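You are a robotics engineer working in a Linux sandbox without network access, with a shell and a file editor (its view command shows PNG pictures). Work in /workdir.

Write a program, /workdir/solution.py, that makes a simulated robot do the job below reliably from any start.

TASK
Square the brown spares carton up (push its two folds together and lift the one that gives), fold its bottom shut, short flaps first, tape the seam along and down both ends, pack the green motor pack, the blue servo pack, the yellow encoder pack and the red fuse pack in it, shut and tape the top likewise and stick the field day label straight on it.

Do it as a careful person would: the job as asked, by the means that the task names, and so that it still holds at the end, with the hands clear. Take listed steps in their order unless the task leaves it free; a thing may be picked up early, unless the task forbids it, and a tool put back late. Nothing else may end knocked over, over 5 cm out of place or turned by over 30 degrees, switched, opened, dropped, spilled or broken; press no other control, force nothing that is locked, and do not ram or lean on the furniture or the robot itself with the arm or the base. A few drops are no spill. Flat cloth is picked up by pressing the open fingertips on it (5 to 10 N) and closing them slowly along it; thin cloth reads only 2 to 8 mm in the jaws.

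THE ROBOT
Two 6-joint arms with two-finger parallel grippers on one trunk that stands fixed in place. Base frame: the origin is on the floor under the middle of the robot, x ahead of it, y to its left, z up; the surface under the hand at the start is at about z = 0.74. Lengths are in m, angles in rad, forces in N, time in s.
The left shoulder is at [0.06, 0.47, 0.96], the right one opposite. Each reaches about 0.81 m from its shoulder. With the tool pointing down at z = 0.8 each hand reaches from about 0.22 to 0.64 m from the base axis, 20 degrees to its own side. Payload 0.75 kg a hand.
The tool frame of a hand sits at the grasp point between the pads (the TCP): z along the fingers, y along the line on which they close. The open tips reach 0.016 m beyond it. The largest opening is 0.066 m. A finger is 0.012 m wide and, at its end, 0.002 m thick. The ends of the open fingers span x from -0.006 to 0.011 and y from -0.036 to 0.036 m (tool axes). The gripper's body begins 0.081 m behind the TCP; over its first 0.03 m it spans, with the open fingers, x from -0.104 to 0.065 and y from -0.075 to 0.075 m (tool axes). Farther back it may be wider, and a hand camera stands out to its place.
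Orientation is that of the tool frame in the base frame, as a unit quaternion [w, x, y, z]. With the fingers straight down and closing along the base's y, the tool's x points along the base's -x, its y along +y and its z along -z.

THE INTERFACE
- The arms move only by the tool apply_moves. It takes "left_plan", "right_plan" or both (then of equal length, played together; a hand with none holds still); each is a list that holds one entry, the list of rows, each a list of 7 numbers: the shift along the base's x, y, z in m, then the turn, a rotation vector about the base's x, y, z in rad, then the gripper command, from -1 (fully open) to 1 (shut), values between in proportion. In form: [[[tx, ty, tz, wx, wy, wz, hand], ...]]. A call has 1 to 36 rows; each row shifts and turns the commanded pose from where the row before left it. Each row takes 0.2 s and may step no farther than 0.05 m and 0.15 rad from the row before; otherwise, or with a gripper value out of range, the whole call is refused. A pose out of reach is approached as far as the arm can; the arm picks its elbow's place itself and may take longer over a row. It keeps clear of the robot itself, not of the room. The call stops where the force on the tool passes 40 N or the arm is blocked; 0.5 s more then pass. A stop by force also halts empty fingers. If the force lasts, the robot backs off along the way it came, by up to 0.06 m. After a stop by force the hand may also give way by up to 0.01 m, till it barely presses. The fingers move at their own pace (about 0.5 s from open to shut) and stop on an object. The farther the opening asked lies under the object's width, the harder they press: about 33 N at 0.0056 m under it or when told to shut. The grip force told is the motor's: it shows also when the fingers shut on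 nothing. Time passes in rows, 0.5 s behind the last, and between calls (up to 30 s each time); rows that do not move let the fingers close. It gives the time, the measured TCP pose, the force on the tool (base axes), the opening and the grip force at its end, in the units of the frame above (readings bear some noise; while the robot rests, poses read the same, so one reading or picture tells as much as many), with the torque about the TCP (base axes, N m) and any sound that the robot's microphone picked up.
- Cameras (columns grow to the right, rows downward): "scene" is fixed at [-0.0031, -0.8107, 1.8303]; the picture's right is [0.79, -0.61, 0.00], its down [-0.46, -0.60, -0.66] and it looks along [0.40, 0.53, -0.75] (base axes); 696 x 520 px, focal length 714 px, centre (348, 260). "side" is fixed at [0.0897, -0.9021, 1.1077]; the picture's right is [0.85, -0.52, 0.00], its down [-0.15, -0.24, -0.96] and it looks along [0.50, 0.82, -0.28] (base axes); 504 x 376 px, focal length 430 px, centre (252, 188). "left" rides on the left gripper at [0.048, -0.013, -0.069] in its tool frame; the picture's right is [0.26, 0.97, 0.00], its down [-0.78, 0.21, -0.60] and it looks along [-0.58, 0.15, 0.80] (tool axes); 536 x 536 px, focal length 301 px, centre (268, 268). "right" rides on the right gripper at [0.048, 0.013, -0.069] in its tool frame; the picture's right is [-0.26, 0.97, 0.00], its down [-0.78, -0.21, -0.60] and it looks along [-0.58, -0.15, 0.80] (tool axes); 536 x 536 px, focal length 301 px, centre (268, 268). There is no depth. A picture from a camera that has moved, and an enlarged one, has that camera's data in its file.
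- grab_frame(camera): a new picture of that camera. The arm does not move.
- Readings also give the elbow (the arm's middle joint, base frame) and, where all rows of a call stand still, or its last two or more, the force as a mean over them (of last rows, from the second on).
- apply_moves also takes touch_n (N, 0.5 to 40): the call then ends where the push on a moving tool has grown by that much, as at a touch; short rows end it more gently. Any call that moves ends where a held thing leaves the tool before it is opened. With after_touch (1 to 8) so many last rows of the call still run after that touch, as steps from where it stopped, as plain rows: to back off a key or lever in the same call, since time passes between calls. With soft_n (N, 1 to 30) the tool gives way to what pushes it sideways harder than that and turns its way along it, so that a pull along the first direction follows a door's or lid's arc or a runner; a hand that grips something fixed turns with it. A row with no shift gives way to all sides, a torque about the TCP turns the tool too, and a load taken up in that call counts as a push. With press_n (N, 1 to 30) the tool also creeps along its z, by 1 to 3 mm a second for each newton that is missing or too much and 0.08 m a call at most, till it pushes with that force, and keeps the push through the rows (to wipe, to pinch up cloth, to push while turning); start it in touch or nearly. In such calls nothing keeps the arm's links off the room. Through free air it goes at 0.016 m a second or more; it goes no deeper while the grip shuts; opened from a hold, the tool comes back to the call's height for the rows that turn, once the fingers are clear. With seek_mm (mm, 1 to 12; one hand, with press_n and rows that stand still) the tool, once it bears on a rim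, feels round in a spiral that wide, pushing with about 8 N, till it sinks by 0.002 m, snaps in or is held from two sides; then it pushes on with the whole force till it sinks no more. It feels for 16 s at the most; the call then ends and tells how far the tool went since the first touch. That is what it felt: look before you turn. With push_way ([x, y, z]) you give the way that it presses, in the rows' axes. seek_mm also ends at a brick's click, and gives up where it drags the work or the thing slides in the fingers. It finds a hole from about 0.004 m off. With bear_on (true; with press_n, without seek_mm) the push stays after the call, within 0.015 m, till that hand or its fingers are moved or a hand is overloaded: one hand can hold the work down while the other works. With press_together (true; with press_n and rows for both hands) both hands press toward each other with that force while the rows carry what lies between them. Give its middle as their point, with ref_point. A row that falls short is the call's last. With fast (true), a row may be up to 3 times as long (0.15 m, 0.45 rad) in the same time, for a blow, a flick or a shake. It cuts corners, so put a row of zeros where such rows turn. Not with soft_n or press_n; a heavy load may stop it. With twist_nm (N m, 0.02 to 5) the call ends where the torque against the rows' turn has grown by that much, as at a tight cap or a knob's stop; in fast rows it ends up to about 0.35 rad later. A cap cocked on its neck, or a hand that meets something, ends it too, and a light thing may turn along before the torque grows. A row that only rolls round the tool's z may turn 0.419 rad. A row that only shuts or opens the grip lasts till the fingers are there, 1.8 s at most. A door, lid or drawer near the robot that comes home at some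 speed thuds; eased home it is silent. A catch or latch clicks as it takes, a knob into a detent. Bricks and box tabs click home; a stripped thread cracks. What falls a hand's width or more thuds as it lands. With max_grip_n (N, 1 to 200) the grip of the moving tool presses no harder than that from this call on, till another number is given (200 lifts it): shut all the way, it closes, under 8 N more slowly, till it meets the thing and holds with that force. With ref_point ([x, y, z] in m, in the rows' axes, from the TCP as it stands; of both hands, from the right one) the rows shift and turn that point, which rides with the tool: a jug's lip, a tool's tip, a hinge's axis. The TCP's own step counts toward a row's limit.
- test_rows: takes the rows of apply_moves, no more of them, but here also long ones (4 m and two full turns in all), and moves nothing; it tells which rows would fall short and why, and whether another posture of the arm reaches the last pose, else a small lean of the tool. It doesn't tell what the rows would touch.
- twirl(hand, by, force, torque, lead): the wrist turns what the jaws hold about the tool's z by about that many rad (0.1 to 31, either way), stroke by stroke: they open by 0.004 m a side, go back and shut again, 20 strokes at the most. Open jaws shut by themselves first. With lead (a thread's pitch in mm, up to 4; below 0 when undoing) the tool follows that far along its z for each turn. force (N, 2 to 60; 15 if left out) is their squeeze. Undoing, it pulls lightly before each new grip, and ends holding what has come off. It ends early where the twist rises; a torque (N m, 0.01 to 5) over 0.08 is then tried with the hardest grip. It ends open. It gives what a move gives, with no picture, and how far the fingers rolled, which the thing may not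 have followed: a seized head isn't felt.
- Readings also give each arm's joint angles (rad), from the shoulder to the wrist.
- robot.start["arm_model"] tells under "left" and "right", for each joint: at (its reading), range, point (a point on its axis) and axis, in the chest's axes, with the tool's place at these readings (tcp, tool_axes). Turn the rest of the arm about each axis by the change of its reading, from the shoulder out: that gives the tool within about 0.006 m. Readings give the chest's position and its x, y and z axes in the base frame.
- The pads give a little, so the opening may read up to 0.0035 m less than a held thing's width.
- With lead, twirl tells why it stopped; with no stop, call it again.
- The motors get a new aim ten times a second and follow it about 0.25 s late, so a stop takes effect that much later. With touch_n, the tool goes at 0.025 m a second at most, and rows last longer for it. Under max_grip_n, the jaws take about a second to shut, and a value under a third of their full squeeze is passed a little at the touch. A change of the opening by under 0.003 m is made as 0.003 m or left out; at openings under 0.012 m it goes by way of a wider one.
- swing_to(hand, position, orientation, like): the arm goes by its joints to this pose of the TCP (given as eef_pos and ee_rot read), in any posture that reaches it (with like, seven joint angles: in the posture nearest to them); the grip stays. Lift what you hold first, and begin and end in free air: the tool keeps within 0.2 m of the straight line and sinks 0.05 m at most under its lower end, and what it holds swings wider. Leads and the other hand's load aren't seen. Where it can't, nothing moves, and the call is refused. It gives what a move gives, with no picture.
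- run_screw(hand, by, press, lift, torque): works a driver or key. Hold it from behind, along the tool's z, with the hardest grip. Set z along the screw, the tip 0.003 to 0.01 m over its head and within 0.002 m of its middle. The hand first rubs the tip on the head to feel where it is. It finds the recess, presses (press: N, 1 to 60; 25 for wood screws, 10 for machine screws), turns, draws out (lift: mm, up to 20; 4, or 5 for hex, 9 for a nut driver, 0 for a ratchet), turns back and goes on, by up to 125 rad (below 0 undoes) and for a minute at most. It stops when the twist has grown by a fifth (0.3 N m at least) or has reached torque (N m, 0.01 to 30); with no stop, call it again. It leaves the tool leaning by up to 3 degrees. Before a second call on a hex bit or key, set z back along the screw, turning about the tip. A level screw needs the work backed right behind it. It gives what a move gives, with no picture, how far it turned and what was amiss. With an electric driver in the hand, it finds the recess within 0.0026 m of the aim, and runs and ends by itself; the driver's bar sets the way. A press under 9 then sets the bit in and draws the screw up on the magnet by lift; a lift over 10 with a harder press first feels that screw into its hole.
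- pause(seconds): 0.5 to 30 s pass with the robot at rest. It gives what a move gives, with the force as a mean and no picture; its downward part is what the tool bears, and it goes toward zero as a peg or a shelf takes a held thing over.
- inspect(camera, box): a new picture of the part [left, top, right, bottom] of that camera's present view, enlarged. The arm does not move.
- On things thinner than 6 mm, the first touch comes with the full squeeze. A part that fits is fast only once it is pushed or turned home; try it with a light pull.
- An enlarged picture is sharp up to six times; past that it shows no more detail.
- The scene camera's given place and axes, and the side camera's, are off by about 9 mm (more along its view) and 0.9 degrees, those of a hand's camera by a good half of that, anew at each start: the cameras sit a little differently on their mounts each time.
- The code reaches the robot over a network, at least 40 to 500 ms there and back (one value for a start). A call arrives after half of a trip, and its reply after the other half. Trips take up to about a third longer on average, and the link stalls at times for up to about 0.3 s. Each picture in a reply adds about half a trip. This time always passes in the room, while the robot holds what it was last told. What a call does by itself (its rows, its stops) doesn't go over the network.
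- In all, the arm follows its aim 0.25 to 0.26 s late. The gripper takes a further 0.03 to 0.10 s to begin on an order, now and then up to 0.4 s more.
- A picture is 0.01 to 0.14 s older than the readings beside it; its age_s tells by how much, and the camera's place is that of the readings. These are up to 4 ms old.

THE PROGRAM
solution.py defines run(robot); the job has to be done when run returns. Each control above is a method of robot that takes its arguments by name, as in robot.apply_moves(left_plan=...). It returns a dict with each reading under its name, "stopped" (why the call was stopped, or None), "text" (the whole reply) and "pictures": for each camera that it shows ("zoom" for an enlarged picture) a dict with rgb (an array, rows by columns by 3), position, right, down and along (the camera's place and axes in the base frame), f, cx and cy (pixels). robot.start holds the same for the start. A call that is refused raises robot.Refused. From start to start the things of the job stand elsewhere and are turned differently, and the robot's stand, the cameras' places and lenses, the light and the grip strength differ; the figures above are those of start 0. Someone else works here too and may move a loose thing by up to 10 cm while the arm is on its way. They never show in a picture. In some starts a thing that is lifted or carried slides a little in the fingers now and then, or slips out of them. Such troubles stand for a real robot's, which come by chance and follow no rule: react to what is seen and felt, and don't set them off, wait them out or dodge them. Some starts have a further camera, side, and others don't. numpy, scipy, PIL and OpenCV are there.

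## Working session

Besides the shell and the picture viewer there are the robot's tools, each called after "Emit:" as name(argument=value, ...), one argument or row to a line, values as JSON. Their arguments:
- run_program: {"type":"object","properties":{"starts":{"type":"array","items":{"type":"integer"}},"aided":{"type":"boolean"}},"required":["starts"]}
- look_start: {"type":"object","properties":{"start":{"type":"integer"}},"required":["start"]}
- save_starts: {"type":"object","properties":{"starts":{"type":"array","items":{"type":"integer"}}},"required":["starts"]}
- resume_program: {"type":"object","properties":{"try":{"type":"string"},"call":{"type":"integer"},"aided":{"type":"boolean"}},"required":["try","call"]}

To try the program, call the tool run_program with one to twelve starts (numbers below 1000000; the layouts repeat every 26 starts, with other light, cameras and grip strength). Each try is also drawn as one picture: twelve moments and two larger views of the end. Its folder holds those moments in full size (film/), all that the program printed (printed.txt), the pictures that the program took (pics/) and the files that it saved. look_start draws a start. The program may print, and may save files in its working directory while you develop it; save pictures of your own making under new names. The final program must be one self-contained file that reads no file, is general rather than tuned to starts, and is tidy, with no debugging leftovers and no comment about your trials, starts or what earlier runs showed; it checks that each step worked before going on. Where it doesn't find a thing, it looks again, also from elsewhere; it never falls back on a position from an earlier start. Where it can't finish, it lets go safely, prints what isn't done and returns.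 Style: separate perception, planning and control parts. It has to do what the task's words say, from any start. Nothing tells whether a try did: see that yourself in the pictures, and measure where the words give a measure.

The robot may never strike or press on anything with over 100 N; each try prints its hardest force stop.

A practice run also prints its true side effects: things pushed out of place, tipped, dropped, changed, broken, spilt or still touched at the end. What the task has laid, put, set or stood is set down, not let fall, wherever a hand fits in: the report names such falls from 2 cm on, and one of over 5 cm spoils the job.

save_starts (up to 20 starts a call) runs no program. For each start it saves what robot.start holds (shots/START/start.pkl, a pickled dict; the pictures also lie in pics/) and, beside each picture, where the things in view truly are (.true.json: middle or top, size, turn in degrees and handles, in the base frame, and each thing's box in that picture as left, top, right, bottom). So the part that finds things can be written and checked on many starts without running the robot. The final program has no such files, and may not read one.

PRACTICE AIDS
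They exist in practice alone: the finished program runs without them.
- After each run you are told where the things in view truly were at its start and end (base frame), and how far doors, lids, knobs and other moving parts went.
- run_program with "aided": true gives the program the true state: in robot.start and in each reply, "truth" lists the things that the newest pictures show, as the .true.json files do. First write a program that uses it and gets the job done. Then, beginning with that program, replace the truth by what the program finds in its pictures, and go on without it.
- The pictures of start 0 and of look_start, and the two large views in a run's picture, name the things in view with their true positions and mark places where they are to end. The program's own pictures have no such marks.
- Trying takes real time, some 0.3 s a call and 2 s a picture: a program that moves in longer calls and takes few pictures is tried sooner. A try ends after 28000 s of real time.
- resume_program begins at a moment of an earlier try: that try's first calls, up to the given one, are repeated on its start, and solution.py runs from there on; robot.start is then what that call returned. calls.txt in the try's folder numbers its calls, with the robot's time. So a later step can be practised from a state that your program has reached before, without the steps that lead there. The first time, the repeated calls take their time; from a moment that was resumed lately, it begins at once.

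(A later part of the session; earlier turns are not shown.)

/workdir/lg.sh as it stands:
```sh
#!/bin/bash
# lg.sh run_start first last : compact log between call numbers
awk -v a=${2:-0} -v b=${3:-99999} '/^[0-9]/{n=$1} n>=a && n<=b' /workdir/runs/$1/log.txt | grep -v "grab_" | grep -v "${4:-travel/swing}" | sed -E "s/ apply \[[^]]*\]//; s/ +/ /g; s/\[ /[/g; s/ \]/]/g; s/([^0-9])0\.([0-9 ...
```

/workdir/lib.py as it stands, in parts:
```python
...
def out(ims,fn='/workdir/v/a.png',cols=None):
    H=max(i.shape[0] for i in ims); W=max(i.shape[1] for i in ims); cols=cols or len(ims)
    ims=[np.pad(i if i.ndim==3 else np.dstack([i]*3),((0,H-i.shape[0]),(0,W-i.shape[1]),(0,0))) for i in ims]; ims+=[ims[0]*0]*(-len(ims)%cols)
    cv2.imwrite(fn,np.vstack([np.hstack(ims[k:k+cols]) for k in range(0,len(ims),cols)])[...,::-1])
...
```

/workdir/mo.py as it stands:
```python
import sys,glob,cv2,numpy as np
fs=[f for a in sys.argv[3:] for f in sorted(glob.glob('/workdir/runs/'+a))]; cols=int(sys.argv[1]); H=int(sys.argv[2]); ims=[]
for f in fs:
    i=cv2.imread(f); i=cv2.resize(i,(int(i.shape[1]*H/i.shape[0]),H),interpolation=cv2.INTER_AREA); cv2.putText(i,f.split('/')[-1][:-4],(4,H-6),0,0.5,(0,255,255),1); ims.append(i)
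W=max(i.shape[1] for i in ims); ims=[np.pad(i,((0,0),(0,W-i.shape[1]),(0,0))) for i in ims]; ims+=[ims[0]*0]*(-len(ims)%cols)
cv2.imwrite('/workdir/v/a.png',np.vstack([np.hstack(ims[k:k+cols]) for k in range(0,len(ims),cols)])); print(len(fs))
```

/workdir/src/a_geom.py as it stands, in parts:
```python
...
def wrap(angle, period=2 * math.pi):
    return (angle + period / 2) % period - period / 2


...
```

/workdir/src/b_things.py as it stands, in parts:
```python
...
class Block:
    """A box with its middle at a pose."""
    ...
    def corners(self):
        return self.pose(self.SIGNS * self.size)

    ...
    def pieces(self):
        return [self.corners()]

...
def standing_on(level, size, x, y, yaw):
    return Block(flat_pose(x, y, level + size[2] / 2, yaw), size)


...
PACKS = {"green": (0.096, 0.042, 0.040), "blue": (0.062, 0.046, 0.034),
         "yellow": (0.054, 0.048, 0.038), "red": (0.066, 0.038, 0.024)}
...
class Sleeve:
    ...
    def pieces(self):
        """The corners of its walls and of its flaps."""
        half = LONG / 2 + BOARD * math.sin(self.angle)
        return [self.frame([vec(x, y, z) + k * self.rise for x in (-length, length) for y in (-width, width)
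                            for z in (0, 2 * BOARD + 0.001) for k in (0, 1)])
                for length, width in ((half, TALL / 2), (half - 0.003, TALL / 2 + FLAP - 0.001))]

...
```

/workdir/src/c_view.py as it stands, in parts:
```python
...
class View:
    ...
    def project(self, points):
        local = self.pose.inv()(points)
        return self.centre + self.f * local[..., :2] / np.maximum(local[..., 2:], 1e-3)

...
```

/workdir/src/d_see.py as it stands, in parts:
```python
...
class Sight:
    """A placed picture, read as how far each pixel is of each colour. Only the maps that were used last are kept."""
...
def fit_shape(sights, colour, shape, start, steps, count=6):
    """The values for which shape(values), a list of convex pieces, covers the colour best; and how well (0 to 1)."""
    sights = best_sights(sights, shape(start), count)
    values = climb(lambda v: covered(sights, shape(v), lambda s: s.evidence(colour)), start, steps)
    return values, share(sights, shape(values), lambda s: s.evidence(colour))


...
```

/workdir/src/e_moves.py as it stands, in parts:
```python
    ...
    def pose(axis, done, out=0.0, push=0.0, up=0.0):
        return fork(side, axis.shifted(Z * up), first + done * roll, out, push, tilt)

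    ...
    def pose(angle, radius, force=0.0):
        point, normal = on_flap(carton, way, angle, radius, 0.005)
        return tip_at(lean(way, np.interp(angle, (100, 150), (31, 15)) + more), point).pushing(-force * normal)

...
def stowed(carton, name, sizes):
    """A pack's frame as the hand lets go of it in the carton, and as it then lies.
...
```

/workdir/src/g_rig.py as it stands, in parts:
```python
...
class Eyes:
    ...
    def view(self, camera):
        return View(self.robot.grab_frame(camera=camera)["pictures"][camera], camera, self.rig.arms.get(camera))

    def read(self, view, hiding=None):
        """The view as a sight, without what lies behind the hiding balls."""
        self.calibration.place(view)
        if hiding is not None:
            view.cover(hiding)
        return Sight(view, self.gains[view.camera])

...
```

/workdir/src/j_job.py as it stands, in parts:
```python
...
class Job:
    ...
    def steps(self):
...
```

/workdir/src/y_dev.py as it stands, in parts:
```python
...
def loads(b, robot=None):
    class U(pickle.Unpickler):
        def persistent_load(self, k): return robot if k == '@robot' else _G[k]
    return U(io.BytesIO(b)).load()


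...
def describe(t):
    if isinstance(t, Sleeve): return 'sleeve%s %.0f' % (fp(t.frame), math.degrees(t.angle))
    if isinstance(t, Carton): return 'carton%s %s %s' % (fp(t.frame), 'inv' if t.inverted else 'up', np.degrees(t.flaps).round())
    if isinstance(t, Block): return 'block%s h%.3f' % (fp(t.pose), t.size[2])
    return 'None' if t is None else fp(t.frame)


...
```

View /workdir/v/a.png

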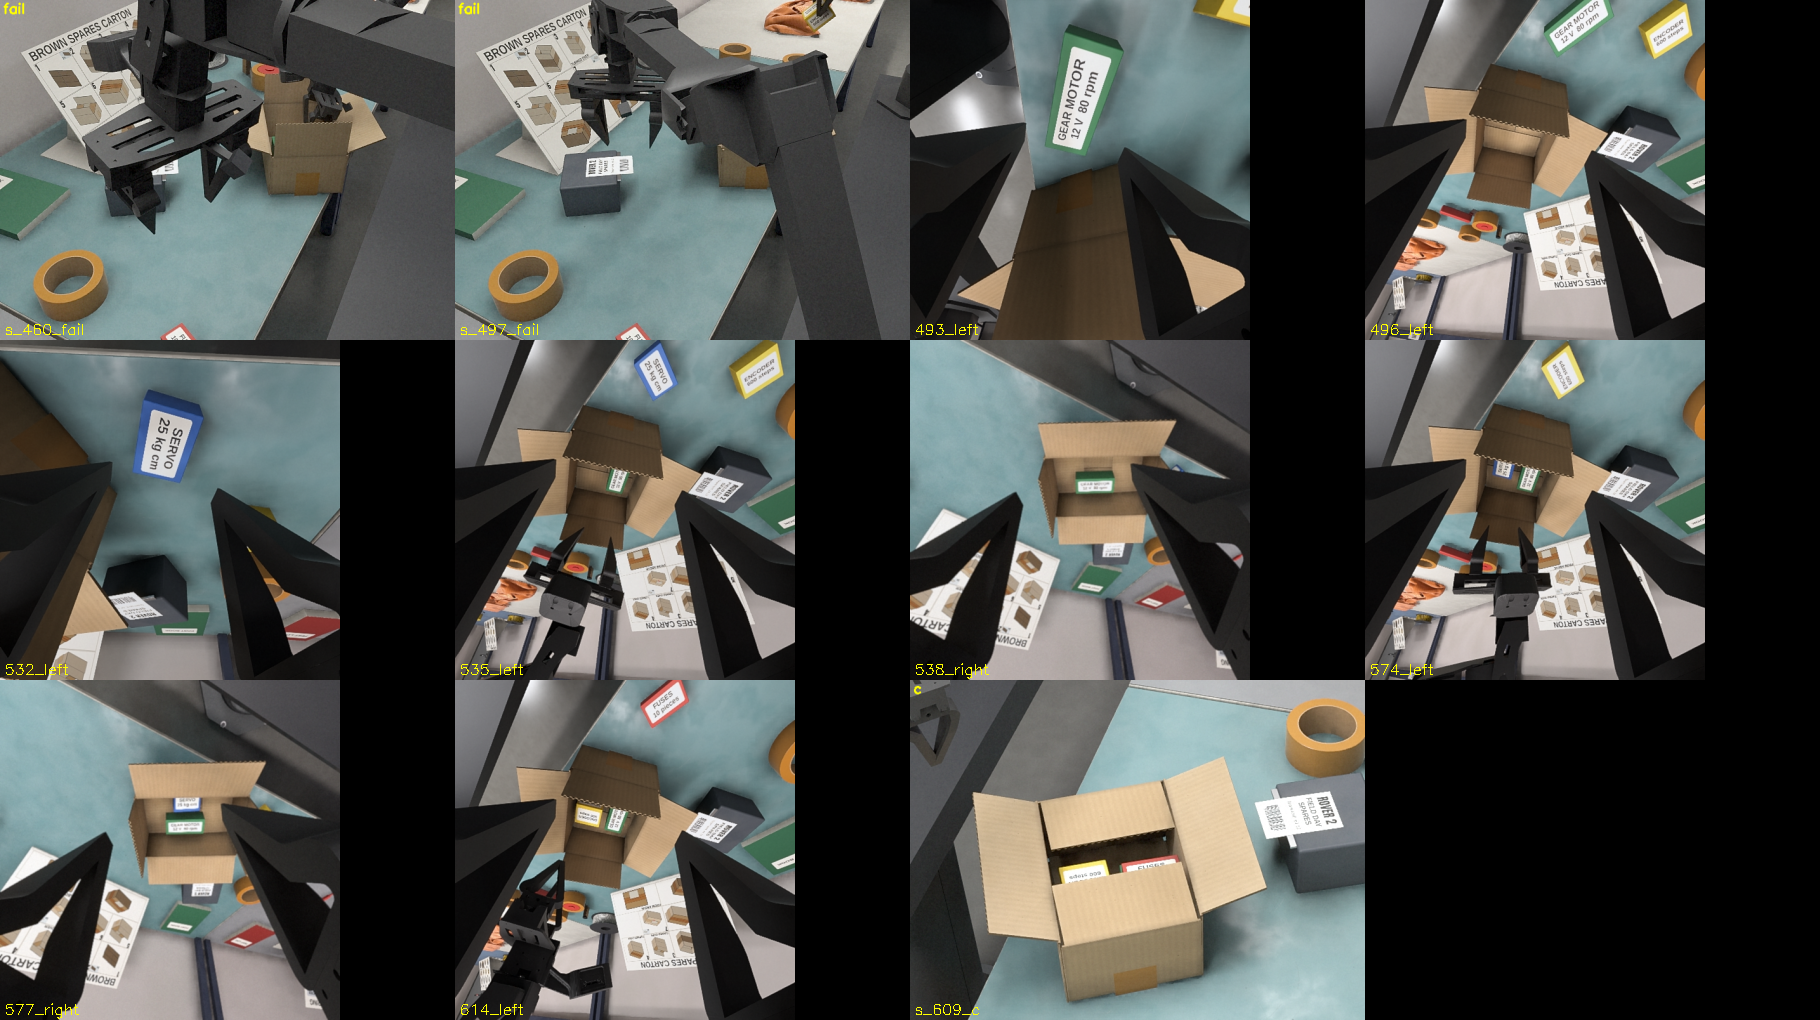

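```bash
cd /workdir && X="travel/swing\|travel/set_jaws\|inspe\|grab_\|settle\|swing/\|/swing\|take_over\|withdraw"; W=230 ./lg.sh 085_start4 588 630 "$X" | head -24; for s in 3 9 6 7; do echo == $s;  n=$(grep "STEP 13" runs/085_start$s/log.txt | awk '{print $NF}'); W=230 ./lg.sh 085_start$s $n $((n+75)) "$X" | grep -v "take_gun\|find_gun" | awk '/STEP 15/{exit}1'; done
```

```text
588 1094s attempt/pack/lower |r p[.419 -.165 .967] e[1 1 -3] f[1 0 -2] g47
# STEP 13 folding its short top flaps 588
597 1108s g/bend/reach |l p[.338 -.046 .911] e[-2 -1 1] f[0 0 2] g40 |r p[.471 -.299 .91] e[1 0 1] f[0 0 1] g40
600 1118s fold_short/g/bend |l p[.364 -.089 .829] e[2 -1 4] f[8 -18 3] g40 |r p[.441 -.238 .836] e[-7 18 11] f[-5 13 14] g40
601 pause {'seconds': 10} 1129s g/bend/pause |l p[.364 -.089 .828] e[1 -1 3] f[10 -17 5] g40 |r p[.441 -.237 .836] e[-7 18 11] f[-6 12 14] g40
602 1132s fold_short/g/bend |l p[.365 -.091 .967] e[2 0 -2] f[0 -1 -3] g40 |r p[.449 -.254 .969] e[2 -1 0] f[1 1 -3] g40
# find_carton carton(.405 -.170 27.0) up [90. 90. -69. -69.] .1s TRUE in [.398, -.166, .748] y-64.0 tNone bb=90 bt=-67 bw=92 ft=-71 lb=89 lt=94 lw=87 rt=79 rw=87
# STEP 14 folding its long top flaps 609
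617 1154s g/bend/reach |l p[.54 -.048 .852] e[4 2 5] f[0 1 2] g0 |r p[.226 -.199 .849] e[-2 0 0] f[-2 -1 3] g0
620 1162s fold_long/g/bend STOP=stopped in row 25 (right hand): the force on the tool passed its limit at 45 N ;  |l p[.469 -.074 .901] e[69 44 39] f[2 -1 -1] g0 |r p[.345 -.14 .914] e[-19 -10 49] f[2 0 4] g0 || stopped in row 25 
# TROUBLE stopped in row 25 (right hand): the force on the tool passed its limit at 45 N ; 
== 3
575 906s attempt/pack/lower |r p[.415 -.165 .969] e[1 0 0] f[0 1 -2] g47
# STEP 13 folding its short top flaps 575
584 918s g/bend/reach |l p[.331 -.049 .912] e[-4 -3 3] f[-1 0 1] g40 |r p[.47 -.299 .91] e[2 -1 0] f[1 0 3] g40
587 927s fold_short/g/bend |l p[.357 -.087 .827] e[0 2 2] f[5 -8 4] g40 |r p[.444 -.251 .83] e[-2 5 5] f[-3 7 9] g40
588 pause {'seconds': 10} 938s g/bend/pause |l p[.357 -.087 .827] e[0 2 2] f[3 -7 7] g40 |r p[.443 -.251 .829] e[-3 4 4] f[-2 7 6] g40
589 941s fold_short/g/bend |l p[.36 -.092 .967] e[1 -1 -3] f[1 -1 -2] g40 |r p[.445 -.252 .968] e[1 1 -1] f[1 0 -3] g40
# find_carton carton(.401 -.168 27.6) up [90. 90. -73. -74.] .1s TRUE in [.404, -.165, .748] y-63.0 tNone bb=90 bt=-66 bw=92 ft=-70 lb=89 lt=94 lw=87 rt=94 rw=87
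# STEP 14 folding its long top flaps 596
604 959s g/bend/reach |l p[.536 -.041 .843] e[5 4 2] f[3 0 1] g0 |r p[.221 -.198 .839] e[-3 1 -3] f[-2 -1 4] g0
# TROUBLE a hand is held up on its way
617 974s g/bend/reach |l p[.534 -.043 .845] e[3 3 3] f[1 1 2] g0 |r p[.221 -.199 .842] e[-2 0 0] f[2 0 2] g0
620 982s fold_long/g/bend |l p[.4 -.111 .861] e[5 6 -1] f[0 4 14] g0 |r p[.358 -.13 .861] e[-2 -2 -3] f[-8 -9 11] g0
621 pause {'seconds': 8} 991s g/bend/pause |l p[.401 -.111 .861] e[5 6 -1] f[1 2 14] g0 |r p[.359 -.13 .862] e[0 -2 -2] f[-7 -9 10] g0
622 993s fold_long/g/bend |l p[.432 -.097 .966] e[3 2 -4] f[0 -1 -2] g0 |r p[.326 -.147 .972] e[1 -2 0] f[0 1 -2] g0
# find_carton carton(.402 -.170 29.9) up [90. 90. 44. 43.] .2s TRUE in [.406, -.163, .748] y-60.0 tNone bb=90 bt=42 bw=92 ft=40 lb=89 lt=94 lw=87 rt=94 rw=87
== 9
603 944s attempt/pack/lower |r p[.4 -.168 .968] e[-2 1 -1] f[1 0 -2] g47
# STEP 13 folding its short top flaps 603
612 957s g/bend/reach |l p[.324 -.051 .912] e[-2 -4 2] f[0 0 1] g40 |r p[.452 -.303 .912] e[-1 1 2] f[1 -1 1] g40
615 966s fold_short/g/bend |l p[.349 -.089 .827] e[1 2 2] f[5 -7 2] g40 |r p[.427 -.254 .826] e[-4 7 1] f[-7 8 11] g40
616 pause {'seconds': 10} 977s g/bend/pause |l p[.349 -.089 .828] e[1 2 3] f[4 -8 4] g40 |r p[.427 -.253 .825] e[-4 7 0] f[-6 8 11] g40
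617 980s fold_short/g/bend |l p[.351 -.094 .966] e[2 0 -4] f[0 0 -2] g40 |r p[.43 -.259 .968] e[0 -2 -1] f[0 1 -2] g40
# find_carton carton(.390 -.173 26.1) up [90. 90. -72. -70.] .1s TRUE in [.387, -.173, .748] y-65.0 tNone bb=90 bt=-65 bw=92 ft=-72 lb=89 lt=94 lw=87 rt=93 rw=87
# STEP 14 folding its long top flaps 624
632 997s g/bend/reach |l p[.53 -.052 .848] e[7 2 5] f[1 0 3] g0 |r p[.209 -.2 .848] e[-2 -1 -1] f[2 0 2] g0
# TROUBLE a hand is held up on its way
645 1012s g/bend/reach |l p[.527 -.052 .851] e[5 2 7] f[3 0 2] g0 |r p[.212 -.2 .849] e[0 -1 0] f[0 1 1] g0
648 1020s fold_long/g/bend |l p[.393 -.113 .864] e[8 8 2] f[-4 17 23] g0 |r p[.35 -.136 .867] e[1 -4 3] f[-9 -11 17] g0
649 pause {'seconds': 8} 1029s g/bend/pause |l p[.395 -.112 .864] e[9 9 2] f[-2 14 23] g0 |r p[.352 -.136 .867] e[3 -4 2] f[-6 -9 16] g0
650 1032s fold_long/g/bend |l p[.42 -.105 .965] e[1 0 -4] f[1 0 -2] g0 |r p[.314 -.149 .969] e[-1 -1 -3] f[0 -1 -3] g0
# find_carton carton(.358 -.212 43.3) up [48. 53. -2. 6.] .2s TRUE in [.355, -.213, .748] y-48.0 tNone bb=89 bt=6 bw=92 ft=0 lb=89 lt=94 lw=87 rt=93 rw=87
# TROUBLE a long flap doesn't stay down
668 1052s g/carry/reach |l p[.262 -.107 .85] e[2 1 1] f[0 1 1] g45 |r p[.458 -.316 .849] e[2 -1 0] f[0 0 1] g45
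671 1056s slide/g/carry |l p[.263 -.129 .837] e[-13 -5 -1] f[-13 19 2] g45 |r p[.441 -.309 .841] e[0 -9 2] f[13 -10 -2] g45
672 1058s slide/g/carry |l p[.328 -.077 .831] e[-1 -1 -8] f[-2 4 -2] g45 |r p[.453 -.297 .84] e[3 -13 2] f[10 -11 -2] g45
673 1059s slide/g/carry |l p[.329 -.077 .831] e[-1 -1 -6] f[-6 9 0] g45 |r p[.451 -.298 .837] e[1 -14 0] f[9 -13 1] g45
674 1062s slide/g/carry |l p[.309 -.041 1.005] e[-1 0 -3] f[1 0 -3] g45 |r p[.471 -.321 1.01] e[0 -2 1] f[1 0 -3] g45
== 6
549 917s attempt/pack/lower |r p[.407 -.169 .968] e[1 1 -2] f[0 0 -3] g47
# STEP 13 folding its short top flaps 549
558 929s g/bend/reach |l p[.324 -.047 .909] e[-1 0 2] f[1 -1 1] g40 |r p[.46 -.304 .91] e[0 -1 0] f[1 0 2] g40
561 939s fold_short/g/bend |l p[.351 -.092 .825] e[1 2 0] f[5 -8 0] g40 |r p[.435 -.252 .828] e[-3 8 3] f[-6 7 14] g40
562 pause {'seconds': 10} 949s g/bend/pause |l p[.352 -.091 .825] e[2 2 0] f[4 -9 3] g40 |r p[.435 -.252 .828] e[-2 8 3] f[-6 7 10] g40
563 952s fold_short/g/bend |l p[.351 -.096 .967] e[0 0 -2] f[0 -1 -2] g40 |r p[.436 -.258 .968] e[0 -1 -2] f[0 0 -3] g40
# find_carton carton(.393 -.173 27.3) up [90. 90. -70. -70.] .2s TRUE in [.386, -.165, .748] y-63.0 tNone bb=90 bt=-65 bw=92 ft=-68 lb=89 lt=94 lw=87 rt=94 rw=87
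# STEP 14 folding its long top flaps 570
578 971s g/bend/reach |l p[.527 -.049 .849] e[3 3 4] f[1 0 2] g0 |r p[.213 -.204 .845] e[-3 -1 -3] f[-1 -2 4] g0
581 979s fold_long/g/bend |l p[.392 -.119 .864] e[4 2 2] f[3 -1 14] g0 |r p[.35 -.135 .863] e[-1 -2 -1] f[-6 -6 9] g0
582 pause {'seconds': 8} 988s g/bend/pause |l p[.393 -.12 .865] e[5 2 3] f[4 0 15] g0 |r p[.351 -.135 .863] e[-1 -2 -1] f[-7 -6 8] g0
583 990s fold_long/g/bend |l p[.423 -.103 .966] e[1 1 -4] f[2 -2 -2] g0 |r p[.317 -.15 .971] e[-1 0 0] f[0 0 -2] g0
# find_carton carton(.394 -.172 29.0) up [90. 84. 44. 42.] .2s TRUE in [.387, -.164, .748] y-61.0 tNone bt=43 bw=92 fb=90 ft=41 lb=89 lt=94 lw=87 rt=94 rw=87
== 7
536 921s attempt/pack/lower |r p[.378 -.187 .963] e[0 -1 -2] f[0 0 -2] g47
# STEP 13 folding its short top flaps 536
545 935s g/bend/reach |l p[.316 -.052 .91] e[-2 0 3] f[0 -1 1] g40 |r p[.456 -.31 .911] e[1 -1 1] f[1 0 2] g40
548 945s fold_short/g/bend |l p[.344 -.098 .828] e[1 1 3] f[5 -10 4] g40 |r p[.43 -.258 .828] e[-2 7 3] f[-5 9 13] g40
549 pause {'seconds': 10} 955s g/bend/pause |l p[.344 -.097 .828] e[1 1 3] f[5 -10 6] g40 |r p[.43 -.258 .828] e[-1 7 3] f[-6 7 10] g40
550 959s fold_short/g/bend |l p[.344 -.102 .965] e[0 0 -5] f[0 0 -2] g40 |r p[.429 -.264 .968] e[-1 -2 -1] f[1 0 -2] g40
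# find_carton carton(.384 -.179 27.9) up [90. 90. -68. -69.] .2s TRUE in [.381, -.178, .748] y-63.0 tNone bb=90 bt=-66 bw=92 ft=-68 lb=89 lt=94 lw=87 rt=94 rw=87
# STEP 14 folding its long top flaps 557
567 980s g/carry/reach |l p[.314 -.047 .842] e[0 0 1] f[-1 2 2] g45 |r p[.454 -.31 .846] e[1 -1 0] f[1 0 1] g45
568 983s slide/g/carry |l p[.327 -.066 .834] e[2 0 3] f[-6 16 1] g45 |r p[.442 -.294 .836] e[0 -4 0] f[6 -10 0] g45
569 985s slide/g/carry |l p[.332 -.073 .834] e[-4 -3 3] f[-8 12 3] g45 |r p[.462 -.293 .836] e[0 -5 1] f[-1 -7 1] g45
570 986s slide/g/carry |l p[.333 -.072 .834] e[-3 -3 5] f[-7 13 2] g45 |r p[.463 -.293 .835] e[0 -5 2] f[0 -8 1] g45
571 989s slide/g/carry |l p[.317 -.034 1.] e[1 0 -1] f[0 0 -2] g45 |r p[.483 -.325 1.002] e[1 -2 -3] f[0 0 -2] g45
# find_carton carton(.392 -.180 27.7) up [90. 90. -68. -68.] .2s TRUE in [.389, -.179, .748] y-63.0 tNone bb=90 bt=-66 bw=92 ft=-68 lb=89 lt=94 lw=87 rt=94 rw=87
588 1013s g/bend/reach |l p[.525 -.055 .854] e[4 3 5] f[0 0 2] g0 |r p[.215 -.213 .849] e[0 -2 -2] f[2 0 2] g0
591 1022s fold_long/g/bend |l p[.388 -.125 .86] e[2 3 -2] f[2 1 14] g0 |r p[.346 -.141 .864] e[-4 -1 0] f[-10 -10 14] g0
592 pause {'seconds': 8} 1030s g/bend/pause |l p[.389 -.125 .86] e[3 3 -2] f[1 2 15] g0 |r p[.347 -.14 .864] e[-3 0 0] f[-7 -8 12] g0
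593 1033s fold_long/g/bend |l p[.421 -.109 .964] e[2 2 -6] f[1 -1 -2] g0 |r p[.315 -.158 .969] e[-1 -1 -3] f[0 1 -3] g0
# find_carton carton(.392 -.183 29.7) up [90. 90. 43. 43.] .2s TRUE in [.387, -.181, .748] y-61.0 tNone bb=90 bt=43 bw=92 ft=41 lb=89 lt=94 lw=87 rt=94 rw=87
```

```bash
cd /workdir && ls runs/085_start4/pics | sed -n 100,106p; cat runs/085_start4/pics/538_right.json | cut -c1-600; cat st.py lib.py; cat src/c_view.py | sed -n 1,60p
```

```text
180_scene.png
184_left.json
184_left.png
187_right.json
187_right.png
193_left.json
193_left.png
{"position": [0.2173, -0.321, 1.1783], "right": [-0.4035, 0.9138, 0.0461], "down": [0.728, 0.2902, 0.6211], "along": [0.5542, 0.2843, -0.7824], "f": 301.3, "cx": 268.0, "cy": 268.0, "age_s": 0.02}
exec(open('lib.py').read())
import sys,time
class Refused(Exception): pass
def state(s):
    fn,=glob.glob('/workdir/runs/%s/state_*_%s.pkl'%tuple(s.split(':')))
    return loads(open(fn,'rb').read())[1]
import glob,re
for f in sorted(glob.glob('/workdir/src/[a-y]_*.py')): exec(open(f).read())
def gridded(im,hx,hy,step,every=0.01,c=(0,0)):
    im=im.copy()
    for x in np.arange(math.ceil((c[0]-hx)/every)*every,c[0]+hx,every):
        u=int(round((x-c[0]+hx)/step)); cv2.line(im,(u,0),(u,8),(255,255,0),1); cv2.putText(im,'%d'%round(x*1000),(u-10,20),0,0.33,(255,255,0))
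        for y in np.arange(math.ceil((c[1]-hy)/every)*every,c[1]+hy,every):
            v=int(round((hy-y+c[1])/step)); im[max(v-1,0):v+1,max(u-1,0):u+1]=(255,255,0); cv2.putText(im,'%d'%round(y*1000),(0,v+3),0,0.33,(255,255,0))
    return im
def out(ims,fn='/workdir/v/a.png',cols=None):
    H=max(i.shape[0] for i in ims); W=max(i.shape[1] for i in ims); cols=cols or len(ims)
    ims=[np.pad(i if i.ndim==3 else np.dstack([i]*3),((0,H-i.shape[0]),(0,W-i.shape[1]),(0,0))) for i in ims]; ims+=[ims[0]*0]*(-len(ims)%cols)
    cv2.imwrite(fn,np.vstack([np.hstack(ims[k:k+cols]) for k in range(0,len(ims),cols)])[...,::-1])
def truth(st):
    T={}
    for f in glob.glob('/workdir/shots/%d/pics/*.true.json'%st):
        for t in json.load(open(f))['things']: T[t['name'].replace('brown spares ','')]=t
    return T
def start(st): return pickle.load(open('/workdir/shots/%d/start.pkl'%st,'rb'))
SH=vec(0.006,0,0)
SIZE={'green motor pack':PACKS['green'],'blue servo pack':PACKS['blue'],'yellow encoder pack':PACKS['yellow'],'red fuse pack':PACKS['red']}
from types import SimpleNamespace as NS
SV=[0,2,3,5,8,9,11,12,13,17,20,24]
def survey(st,cal=True):
    S=pickle.load(open('/workdir/runs/056_start%d/shots.pkl'%st,'rb')); s=start(st)
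    V=[View(x['pic'],x['camera'],NS(read=x['read'],reported=Pose(*x['reported']),gap=0.066) if x['read'] is not None else None) for x in S]
    C=Calibration({h:Arm(h,s).model for h in SIDES})
    if cal:
        C.errors=pickle.load(open('/workdir/cal/e%d.pkl'%st,'rb'))
        for v in V: C.place(v)
    return V,C
def flat_truth(st):
    T=truth(st)['carton inside']; y=rad(T['yaw']); R=turn(Z,y)
    return Pose(vec(T['top'][0],T['top'][1],0.74)+R@vec(0.075,0.045,0)+SH,R)
def pack_truth(st,n):
    t=truth(st).get(n)
    return None if t is None else flat_pose(*t['centre'],rad(t['yaw'])).shifted(SH)
def vis(v,P):
    u=v.project(P); ok=(u>2).all(-1)&(u<np.array(v.rgb.shape[1::-1])-3).all(-1)&(v.pose.inv()(P)[...,2]>0.02); ui=u[ok].round().astype(int); ok2=v.clear[ui[:,1],ui[:,0]]>0
    return v.rgb[ui[ok2,1],ui[ok2,0]].astype(float)

def sights(st):
    V,C=survey(st); g={c:white_balance([v for v in V if v.camera==c]) for c in C.CAMERAS}
    return [Sight(v,g[v.camera]) for v in V]
def draw(im,v,pieces,col=(255,0,255)):
    for p in pieces:
        if (v.pose.inv()(p)[:,2]>0.01).all(): cv2.polylines(im,[cv2.convexHull((v.project(p)*16).astype(np.int32))],True,col,1,cv2.LINE_AA,4)
    return im


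# ======================================================================
# Perception: pictures and their cameras
# ======================================================================

# A finger as its own camera sees it, in the tool frame with the jaws shut.
FINGER_OUTLINE = np.array([(x, y, z) for z, xs, ys in ((0.018, (-0.006, 0.012), (-0.002, 0.005)),
                                                       (-0.05, (-0.03, 0.026), (-0.002, 0.034)))
                           for x in xs for y in ys])
TIP_CORNERS = np.array([(0.0085, 0.033, 0.016), (0.0085, -0.033, 0.016)])  # of the open fingers


class View:
    """A picture with its camera: pose has x to the picture's right, y down and z along the view."""

    def __init__(self, picture, camera, arm=None):
        self.rgb = np.ascontiguousarray(picture["rgb"], np.uint8)
        self.camera = camera
        self.f = float(picture["f"])
        self.centre = vec(picture["cx"], picture["cy"]) - 0.5
        self.pose = self.given = Pose(picture["position"], axes_zx(picture["along"], picture["right"]))
        self.clear = np.ones(self.rgb.shape[:2], np.uint8)
        if arm is not None:
            self.read, self.mount = arm.read, arm.reported.inv() * self.given
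            for sign in (1, -1):
                finger = arm.reported((FINGER_OUTLINE + Y * arm.gap / 2) * vec(1, sign, 1))
                cv2.fillConvexPoly(self.clear, cv2.convexHull(self.project(finger).astype(np.int32)), 0)
            dark = cv2.blur(self.rgb.max(2), (3, 3)) < 70
            self.clear[dark & (cv2.erode(self.clear, np.ones((61, 61))) == 0)] = 0

    def cover(self, balls):
        """Leave out what lies behind these balls (x, y, z, radius)."""
        depths = self.pose.inv()(balls[:, :3])[:, 2]
        for pixel, radius, depth in zip(self.project(balls[:, :3]), balls[:, 3], depths):
            if depth > 0.1:
                cv2.circle(self.clear, tuple(map(int, pixel)), int(self.f * (radius + 0.01) / depth), 0, -1)

    def project(self, points):
        local = self.pose.inv()(points)
        return self.centre + self.f * local[..., :2] / np.maximum(local[..., 2:], 1e-3)

    def rays(self, pixels):
        """Directions through pixels, in the camera's axes."""
        flat = (np.asarray(pixels, float) - self.centre) / self.f
        return np.concatenate([flat, np.ones(flat.shape[:-1] + (1,))], -1)

    def on_level(self, pixels, z):
        rays = self.rays(pixels) @ self.pose.R.T
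        return self.pose.p + rays * (z - self.pose.p[2]) / rays[..., 2:]

    def sample(self, points, image=None):
        """The picture's values where it shows these points (an array of rows by columns by 3)."""
        pixels = self.project(points).astype(np.float32)
        return cv2.remap(self.rgb if image is None else image, pixels, None, cv2.INTER_LINEAR)


def grid(frame, half_x, half_y, step):
    """Points on a frame's xy plane, laid out as a picture: x to the right, y upward."""
    x, y = np.meshgrid(np.arange(-half_x, half_x + step / 2, step), np.arange(half_y, -half_y - step / 2, -step))
```

```bash
cd /workdir && cat > t40.py <<'EOF'
exec(open('st.py').read())
ims=[]
for run in sys.argv[1:]:
    log=open('runs/%s/log.txt'%run).read(); steps={int(m[0]):int(m[1]) for m in re.findall(r'# STEP (\d+) .* (\d+)\n',log)}
    for k,name in enumerate(PACKS):
        a=steps.get(10+k)
        if a is None or k==3: continue
        fs=[f for f in sorted(glob.glob('runs/%s/f_*_find_carton.pkl'%run)) if int(f.split('f_')[1][:3])>a]
        V,args,c=loads(open(fs[0],'rb').read()); S=[Sight(*v) for v in V]
        guess=Block(stowed(c,name,PACKS)[1],PACKS[name]); level=guess.pose.p[2]-guess.size[2]/2
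        v,q=fit_shape(S,name,lambda v:[standing_on(level,guess.size,*v).corners()],(*guess.pose.p[:2],guess.pose.yaw),(0.006,0.006,0.1))
        b=standing_on(level,guess.size,*v); d=c.frame.R.T@(b.pose.p-guess.pose.p)
        print(run,name,(d[:2]*1000).round(1),'%.1f'%math.degrees(wrap(b.pose.yaw-guess.pose.yaw)),'q%.2f'%q, describe(c))
        if run.endswith(('4','3')):
          for s in S[:2]:
            im=cv2.resize(s.view.rgb,None,fx=3,fy=3,interpolation=cv2.INTER_CUBIC); u=(s.view.project(c.frame((0,0,0.05)))*3).astype(int)
            for p in [b.corners()]+c.pieces(): cv2.polylines(im,[cv2.convexHull(((s.view.project(p)+0.5)*3*16).astype(np.int32))],True,(255,0,255),1,cv2.LINE_AA,4)
            im=np.pad(im,((300,300),(300,300),(0,0))); ims.append(cv2.resize(im[u[1]:u[1]+600,u[0]:u[0]+600],(320,320),interpolation=cv2.INTER_AREA))
out(ims,cols=6)
EOF
python3 t40.py 085_start{2,3,4,6,7,9}
```

```text
085_start2 green [ 4.2 -0.9] -0.7 q0.09 carton(0.392 -0.182 28.0) up [ -5.   2. -67. -67.]
085_start2 blue [-6.1 -1.9] 2.1 q0.01 carton(0.392 -0.182 27.9) up [ -5.   2. -67. -67.]
085_start3 green [ 5.3 -5.6] 0.0 q0.23 carton(0.400 -0.173 28.0) up [ 30.  -0. -74. -71.]
085_start3 blue [-2.7 -5.1] 2.1 q0.05 carton(0.402 -0.172 28.1) up [ 30.   1. -75. -73.]
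085_start3 yellow [ 4.9 -0.4] -2.9 q0.45 carton(0.402 -0.172 27.9) up [ 30.   0. -73. -72.]
085_start4 green [ -1.1 -11.2] -2.1 q0.37 carton(0.402 -0.176 27.0) up [ 24.   1. -67. -69.]
085_start4 blue [ 3.8 -5.3] -17.7 q0.03 carton(0.405 -0.173 27.3) up [ 26.   1. -70. -68.]
085_start4 yellow [-2.4 -2.2] -2.1 q0.42 carton(0.405 -0.172 27.0) up [ 23.   1. -69. -69.]
085_start6 green [ 5.  -3.8] -2.9 q0.27 carton(0.389 -0.178 27.3) up [ -5.   2. -67. -69.]
085_start6 blue [-2.6  2.2] -1.8 q-0.00 carton(0.394 -0.177 27.9) up [ -5.   3. -69. -70.]
085_start6 yellow [ 0.4 -0. ] -2.1 q0.44 carton(0.393 -0.177 27.9) up [ -5.   2. -69. -69.]
085_start7 green [6.3 1.1] -2.9 q0.08 carton(0.391 -0.180 28.0) up [ -6.   1. -69. -70.]
085_start7 blue [-4.2 -1.2] -0.2 q-0.07 carton(0.391 -0.180 28.0) up [ -6.   1. -69. -69.]
085_start7 yellow [-9.4  1.4] 1.8 q0.39 carton(0.387 -0.183 28.0) up [-17.   1. -70. -71.]
085_start9 green [ 5.  -4.8] -0.9 q0.28 carton(0.385 -0.179 26.3) up [ 27.  -0. -69. -67.]
085_start9 blue [-2.4 -4. ] 0.4 q-0.07 carton(0.389 -0.176 26.4) up [ 26.  -1. -69. -67.]
085_start9 yellow [ 2.2 -0.7] -0.4 q0.45 carton(0.390 -0.176 26.1) up [ 26.   0. -70. -70.]
```

View /workdir/v/a.png

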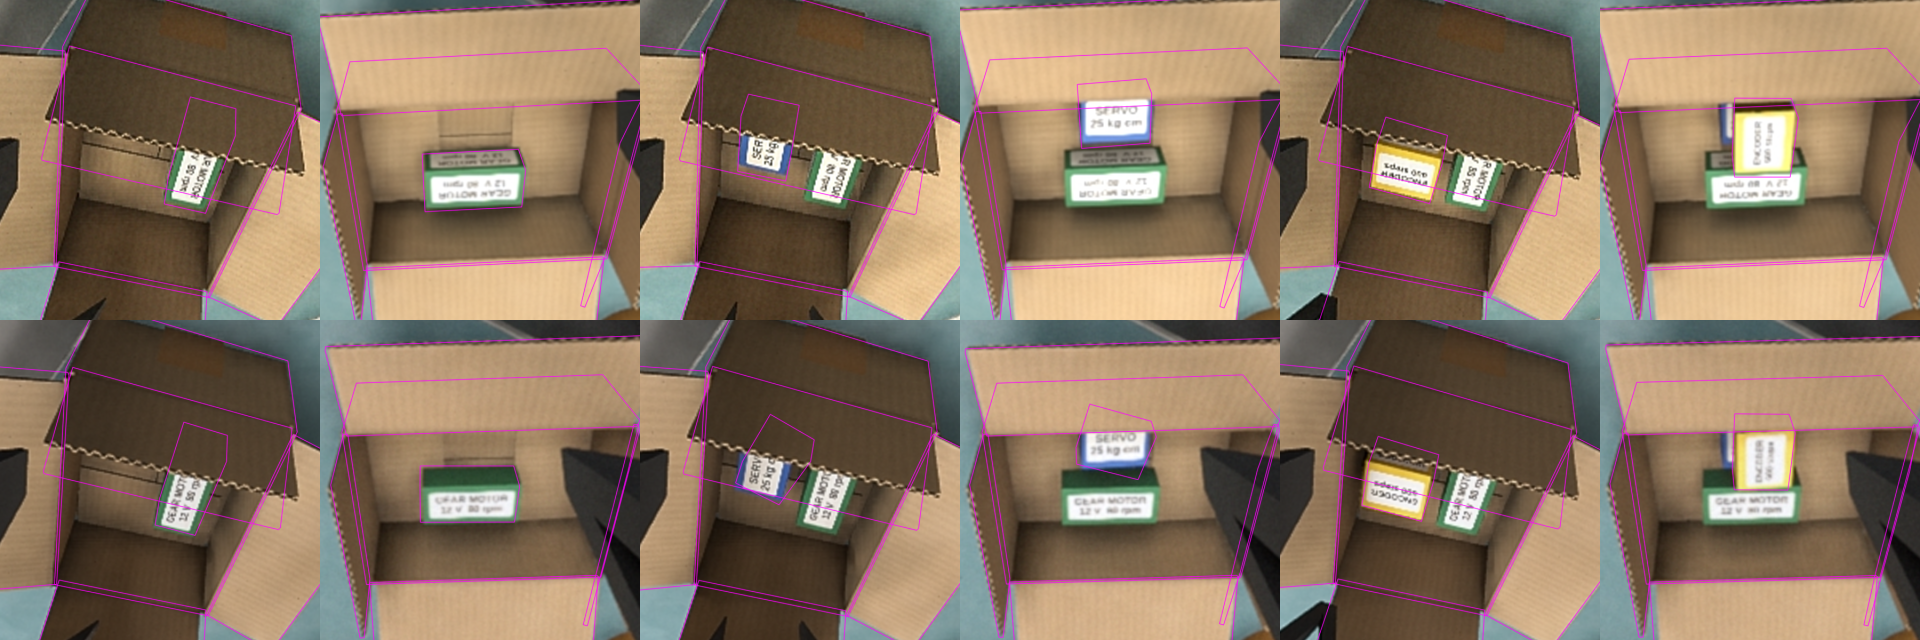

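```bash
cd /workdir && X="travel/set_jaws\|inspe\|grab_\|settle\|take_over\|withdraw"; for s in 1 3 5 7 9; do for n in $(grep "STOP=.*held thing" runs/085_start$s/log.txt | awk '{print $1}'); do echo "== $s"; W=130 ./lg.sh 085_start$s $((n-3)) $((n+1)) "$X\|TROUBLE"; done; done; echo; n=$(grep "STEP 15" runs/085_start9/log.txt | awk '{print $NF}'); W=200 ./lg.sh 085_start9 $n 740 "$X\|swing" | tail -12;  grep -h "TROUBLE\|find_feeder\|STEP 16" runs/085_start7/log.txt | tail -7; W=150 ./lg.sh 085_start7 48 70 "$X\|swing" | head
```

```text
== 1
90 153s make_room/park/take |l p[.414 .014 .774] e[0 0 0] f[-4 5 2] g66
91 155s park/take/set_jaws |l p[.415 .014 .774] e[1 0 0] f[-3 4 2] g45
92 156s make_room/park/take |l p[.401 .015 .86] e[-1 1 -4] f[1 -1 -2] g46
93 159s lower/travel/swing STOP=stopped in row 1 (left hand): the held thing left the tool;  |l p[.406 .021 .865] e[-1 -440 1] f[0
== 3
52 93s park/take/reach |l p[.346 .16 .808] e[-1 0 0] f[-1 2 2] g66
53 95s make_room/park/take |l p[.351 .157 .78] e[0 -1 1] f[-2 2 1] g66
54 96s park/take/set_jaws |l p[.352 .156 .78] e[2 -1 2] f[-3 3 0] g47
55 98s make_room/park/take STOP=stopped in row 5 (left hand): the held thing left the tool;  |l p[.343 .164 .869] e[1 -2 1] f[2 -2
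== 5
111 217s park/hand_over/take |r p[.368 -.112 .781] e[0 -1 1] f[-2 -2 1] g66
112 219s hand_over/take/set_jaws |r p[.369 -.11 .781] e[2 0 1] f[-2 -2 1] g42
113 221s park/hand_over/take STOP=stopped in row 5 (right hand): the held thing left the tool;  |r p[.356 -.11 .864] e[1 0 -5] f[1
== 7
504 874s attempt/pack/take |r p[.359 .019 .765] e[0 1 1] f[-3 -6 2] g66
505 876s pack/take/set_jaws |r p[.36 .021 .765] e[1 2 1] f[0 -1 2] g37
506 878s attempt/pack/take |r p[.332 .023 .845] e[-3 -1 -6] f[0 -1 -5] g37
507 879s lower/travel/swing STOP=stopped in row 4 (right hand): the held thing left the tool;  |r p[.322 .006 1.01] e[7 17 -50] f[
== 9
462 752s attempt/pack/take |r p[.337 .016 .775] e[-4 3 1] f[0 -2 0] g66
463 753s pack/take/set_jaws |r p[.337 .016 .775] e[-3 3 0] f[0 -1 4] g45
464 755s attempt/pack/take STOP=stopped in row 5 (right hand): the held thing left the tool;  |r p[.329 .017 .862] e[1 0 -2] f[0 0
== 9
514 826s pack/hand_over/take |l p[.596 .321 .781] e[0 1 3] f[-5 1 2] g66
515 827s hand_over/take/set_jaws |l p[.598 .321 .78] e[2 0 2] f[-5 1 4] g47
516 829s pack/hand_over/take STOP=stopped in row 5 (left hand): the held thing left the tool;  |l p[.583 .324 .865] e[0 0 -2] f[0 
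== 9
732 1148s attempt/tape/take_gun |r p[.472 -.697 .931] e[2 -2 0] f[0 0 -8] g22
733 1150s rest/travel/swing |l p[.332 .36 1.06] e[2 0 0] f[3 0 3] g66
734 1152s begin/travel/swing |r p[.438 -.678 1.064] e[3 -2 4] f[0 0 -6] g22
735 1157s begin/travel/swing STOP=stopped in row 20 (right hand): the held thing left the tool;  |r p[.455 -.548 1.049] e[10 -125 

709 1116s g/carry/reach |l p[.27 -.089 .85] e[4 2 2] f[0 -1 1] g45 |r p[.407 -.344 .845] e[-1 0 -1] f[1 0 2] g45
712 1119s slide/g/carry |l p[.269 -.113 .835] e[-8 -2 -4] f[-10 20 2] g45 |r p[.397 -.336 .835] e[0 -11 -1] f[11 -16 0] g45
713 1122s slide/g/carry |l p[.327 -.08 .835] e[-3 -5 -4] f[-1 2 -1] g45 |r p[.456 -.302 .838] e[4 -14 3] f[2 -12 1] g45
714 1122s slide/g/carry |l p[.328 -.08 .835] e[-2 -5 -2] f[-5 9 0] g45 |r p[.458 -.301 .836] e[5 -13 3] f[3 -12 1] g45
715 1126s slide/g/carry |l p[.31 -.041 1.006] e[1 1 -3] f[1 0 -3] g45 |r p[.472 -.323 1.003] e[0 0 -3] f[1 -1 -2] g45
# find_carton carton(.339 -.215 28.3) up [15. 90. 41. 90.] .2s TRUE in [.336, -.214, .748] y-63.0 tNone bb=90 bt=43 bw=92 ft=38 lb=89 lt=94 lw=87 rt=93 rw=87
# find_gun (.506 -.676 2.6) .2s 
729 1142s tape/take_gun/reach |r p[.47 -.695 .796] e[0 0 0] f[1 0 2] g52
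730 1143s attempt/tape/take_gun |r p[.472 -.696 .763] e[1 -1 2] f[-2 2 3] g52
731 1144s tape/take_gun/set_jaws |r p[.473 -.697 .763] e[3 -1 2] f[-4 3 4] g22
732 1148s attempt/tape/take_gun |r p[.472 -.697 .931] e[2 -2 0] f[0 0 -8] g22
# TROUBLE stopped in row 20 (right hand): the held thing left the tool; 
# TROUBLE the hand doesn't get down to the green pack
# TROUBLE a move of the left arm is out of reach
# TROUBLE stopped in row 4 (right hand): the held thing left the tool; the commanded pose is now the measured one
# STEP 16 sticking the label on 658
# find_feeder  (0.612 0.085 151.4) 0.2s 
# find_feeder  (0.613 0.085 -28.3) 0.1s 
# find_feeder  (0.613 0.084 -27.7) 0.1s 
# find_pack green block(.360 -.013 -7.9) h.040 1.4s 
# find_pack blue block(.508 .036 -88.0) h.034 1.3s 
# find_pack yellow block(.522 .163 89.0) h.038 1.3s 
# find_pack red block(.369 .079 7.5) h.024 2.2s 
# find_flat_carton sleeve(.473 -.179 -105.0) 2 2.9s TRUE in [.428, -.17, .818] y-105.0 tNone bb=0 bt=0 bw=178 fb=0 lb=0 lw=2 rb=0 rt=0 rw=2
# find_gun (.615 -.552 .7) 1.2s 
# find_feeder (.611 .083 -28.3) 2.9s 
# STEP 1 making room 48
# find_pack green block(.361 -.015 172.7) h.040 .2s 
52 93s park/take/reach |l p[.357 -.016 .814] e[0 -2 4] f[0 -1 1] g66
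```

```bash
cd /workdir && python3 mo.py 6 300 "085_start[367]/s_*_end.png" "085_start3/s_73*_c.png" "085_start6/s_72*_c.png" "085_start7/s_69*_c.png" "085_start9/s_73*fail*"
```

```text
16
```

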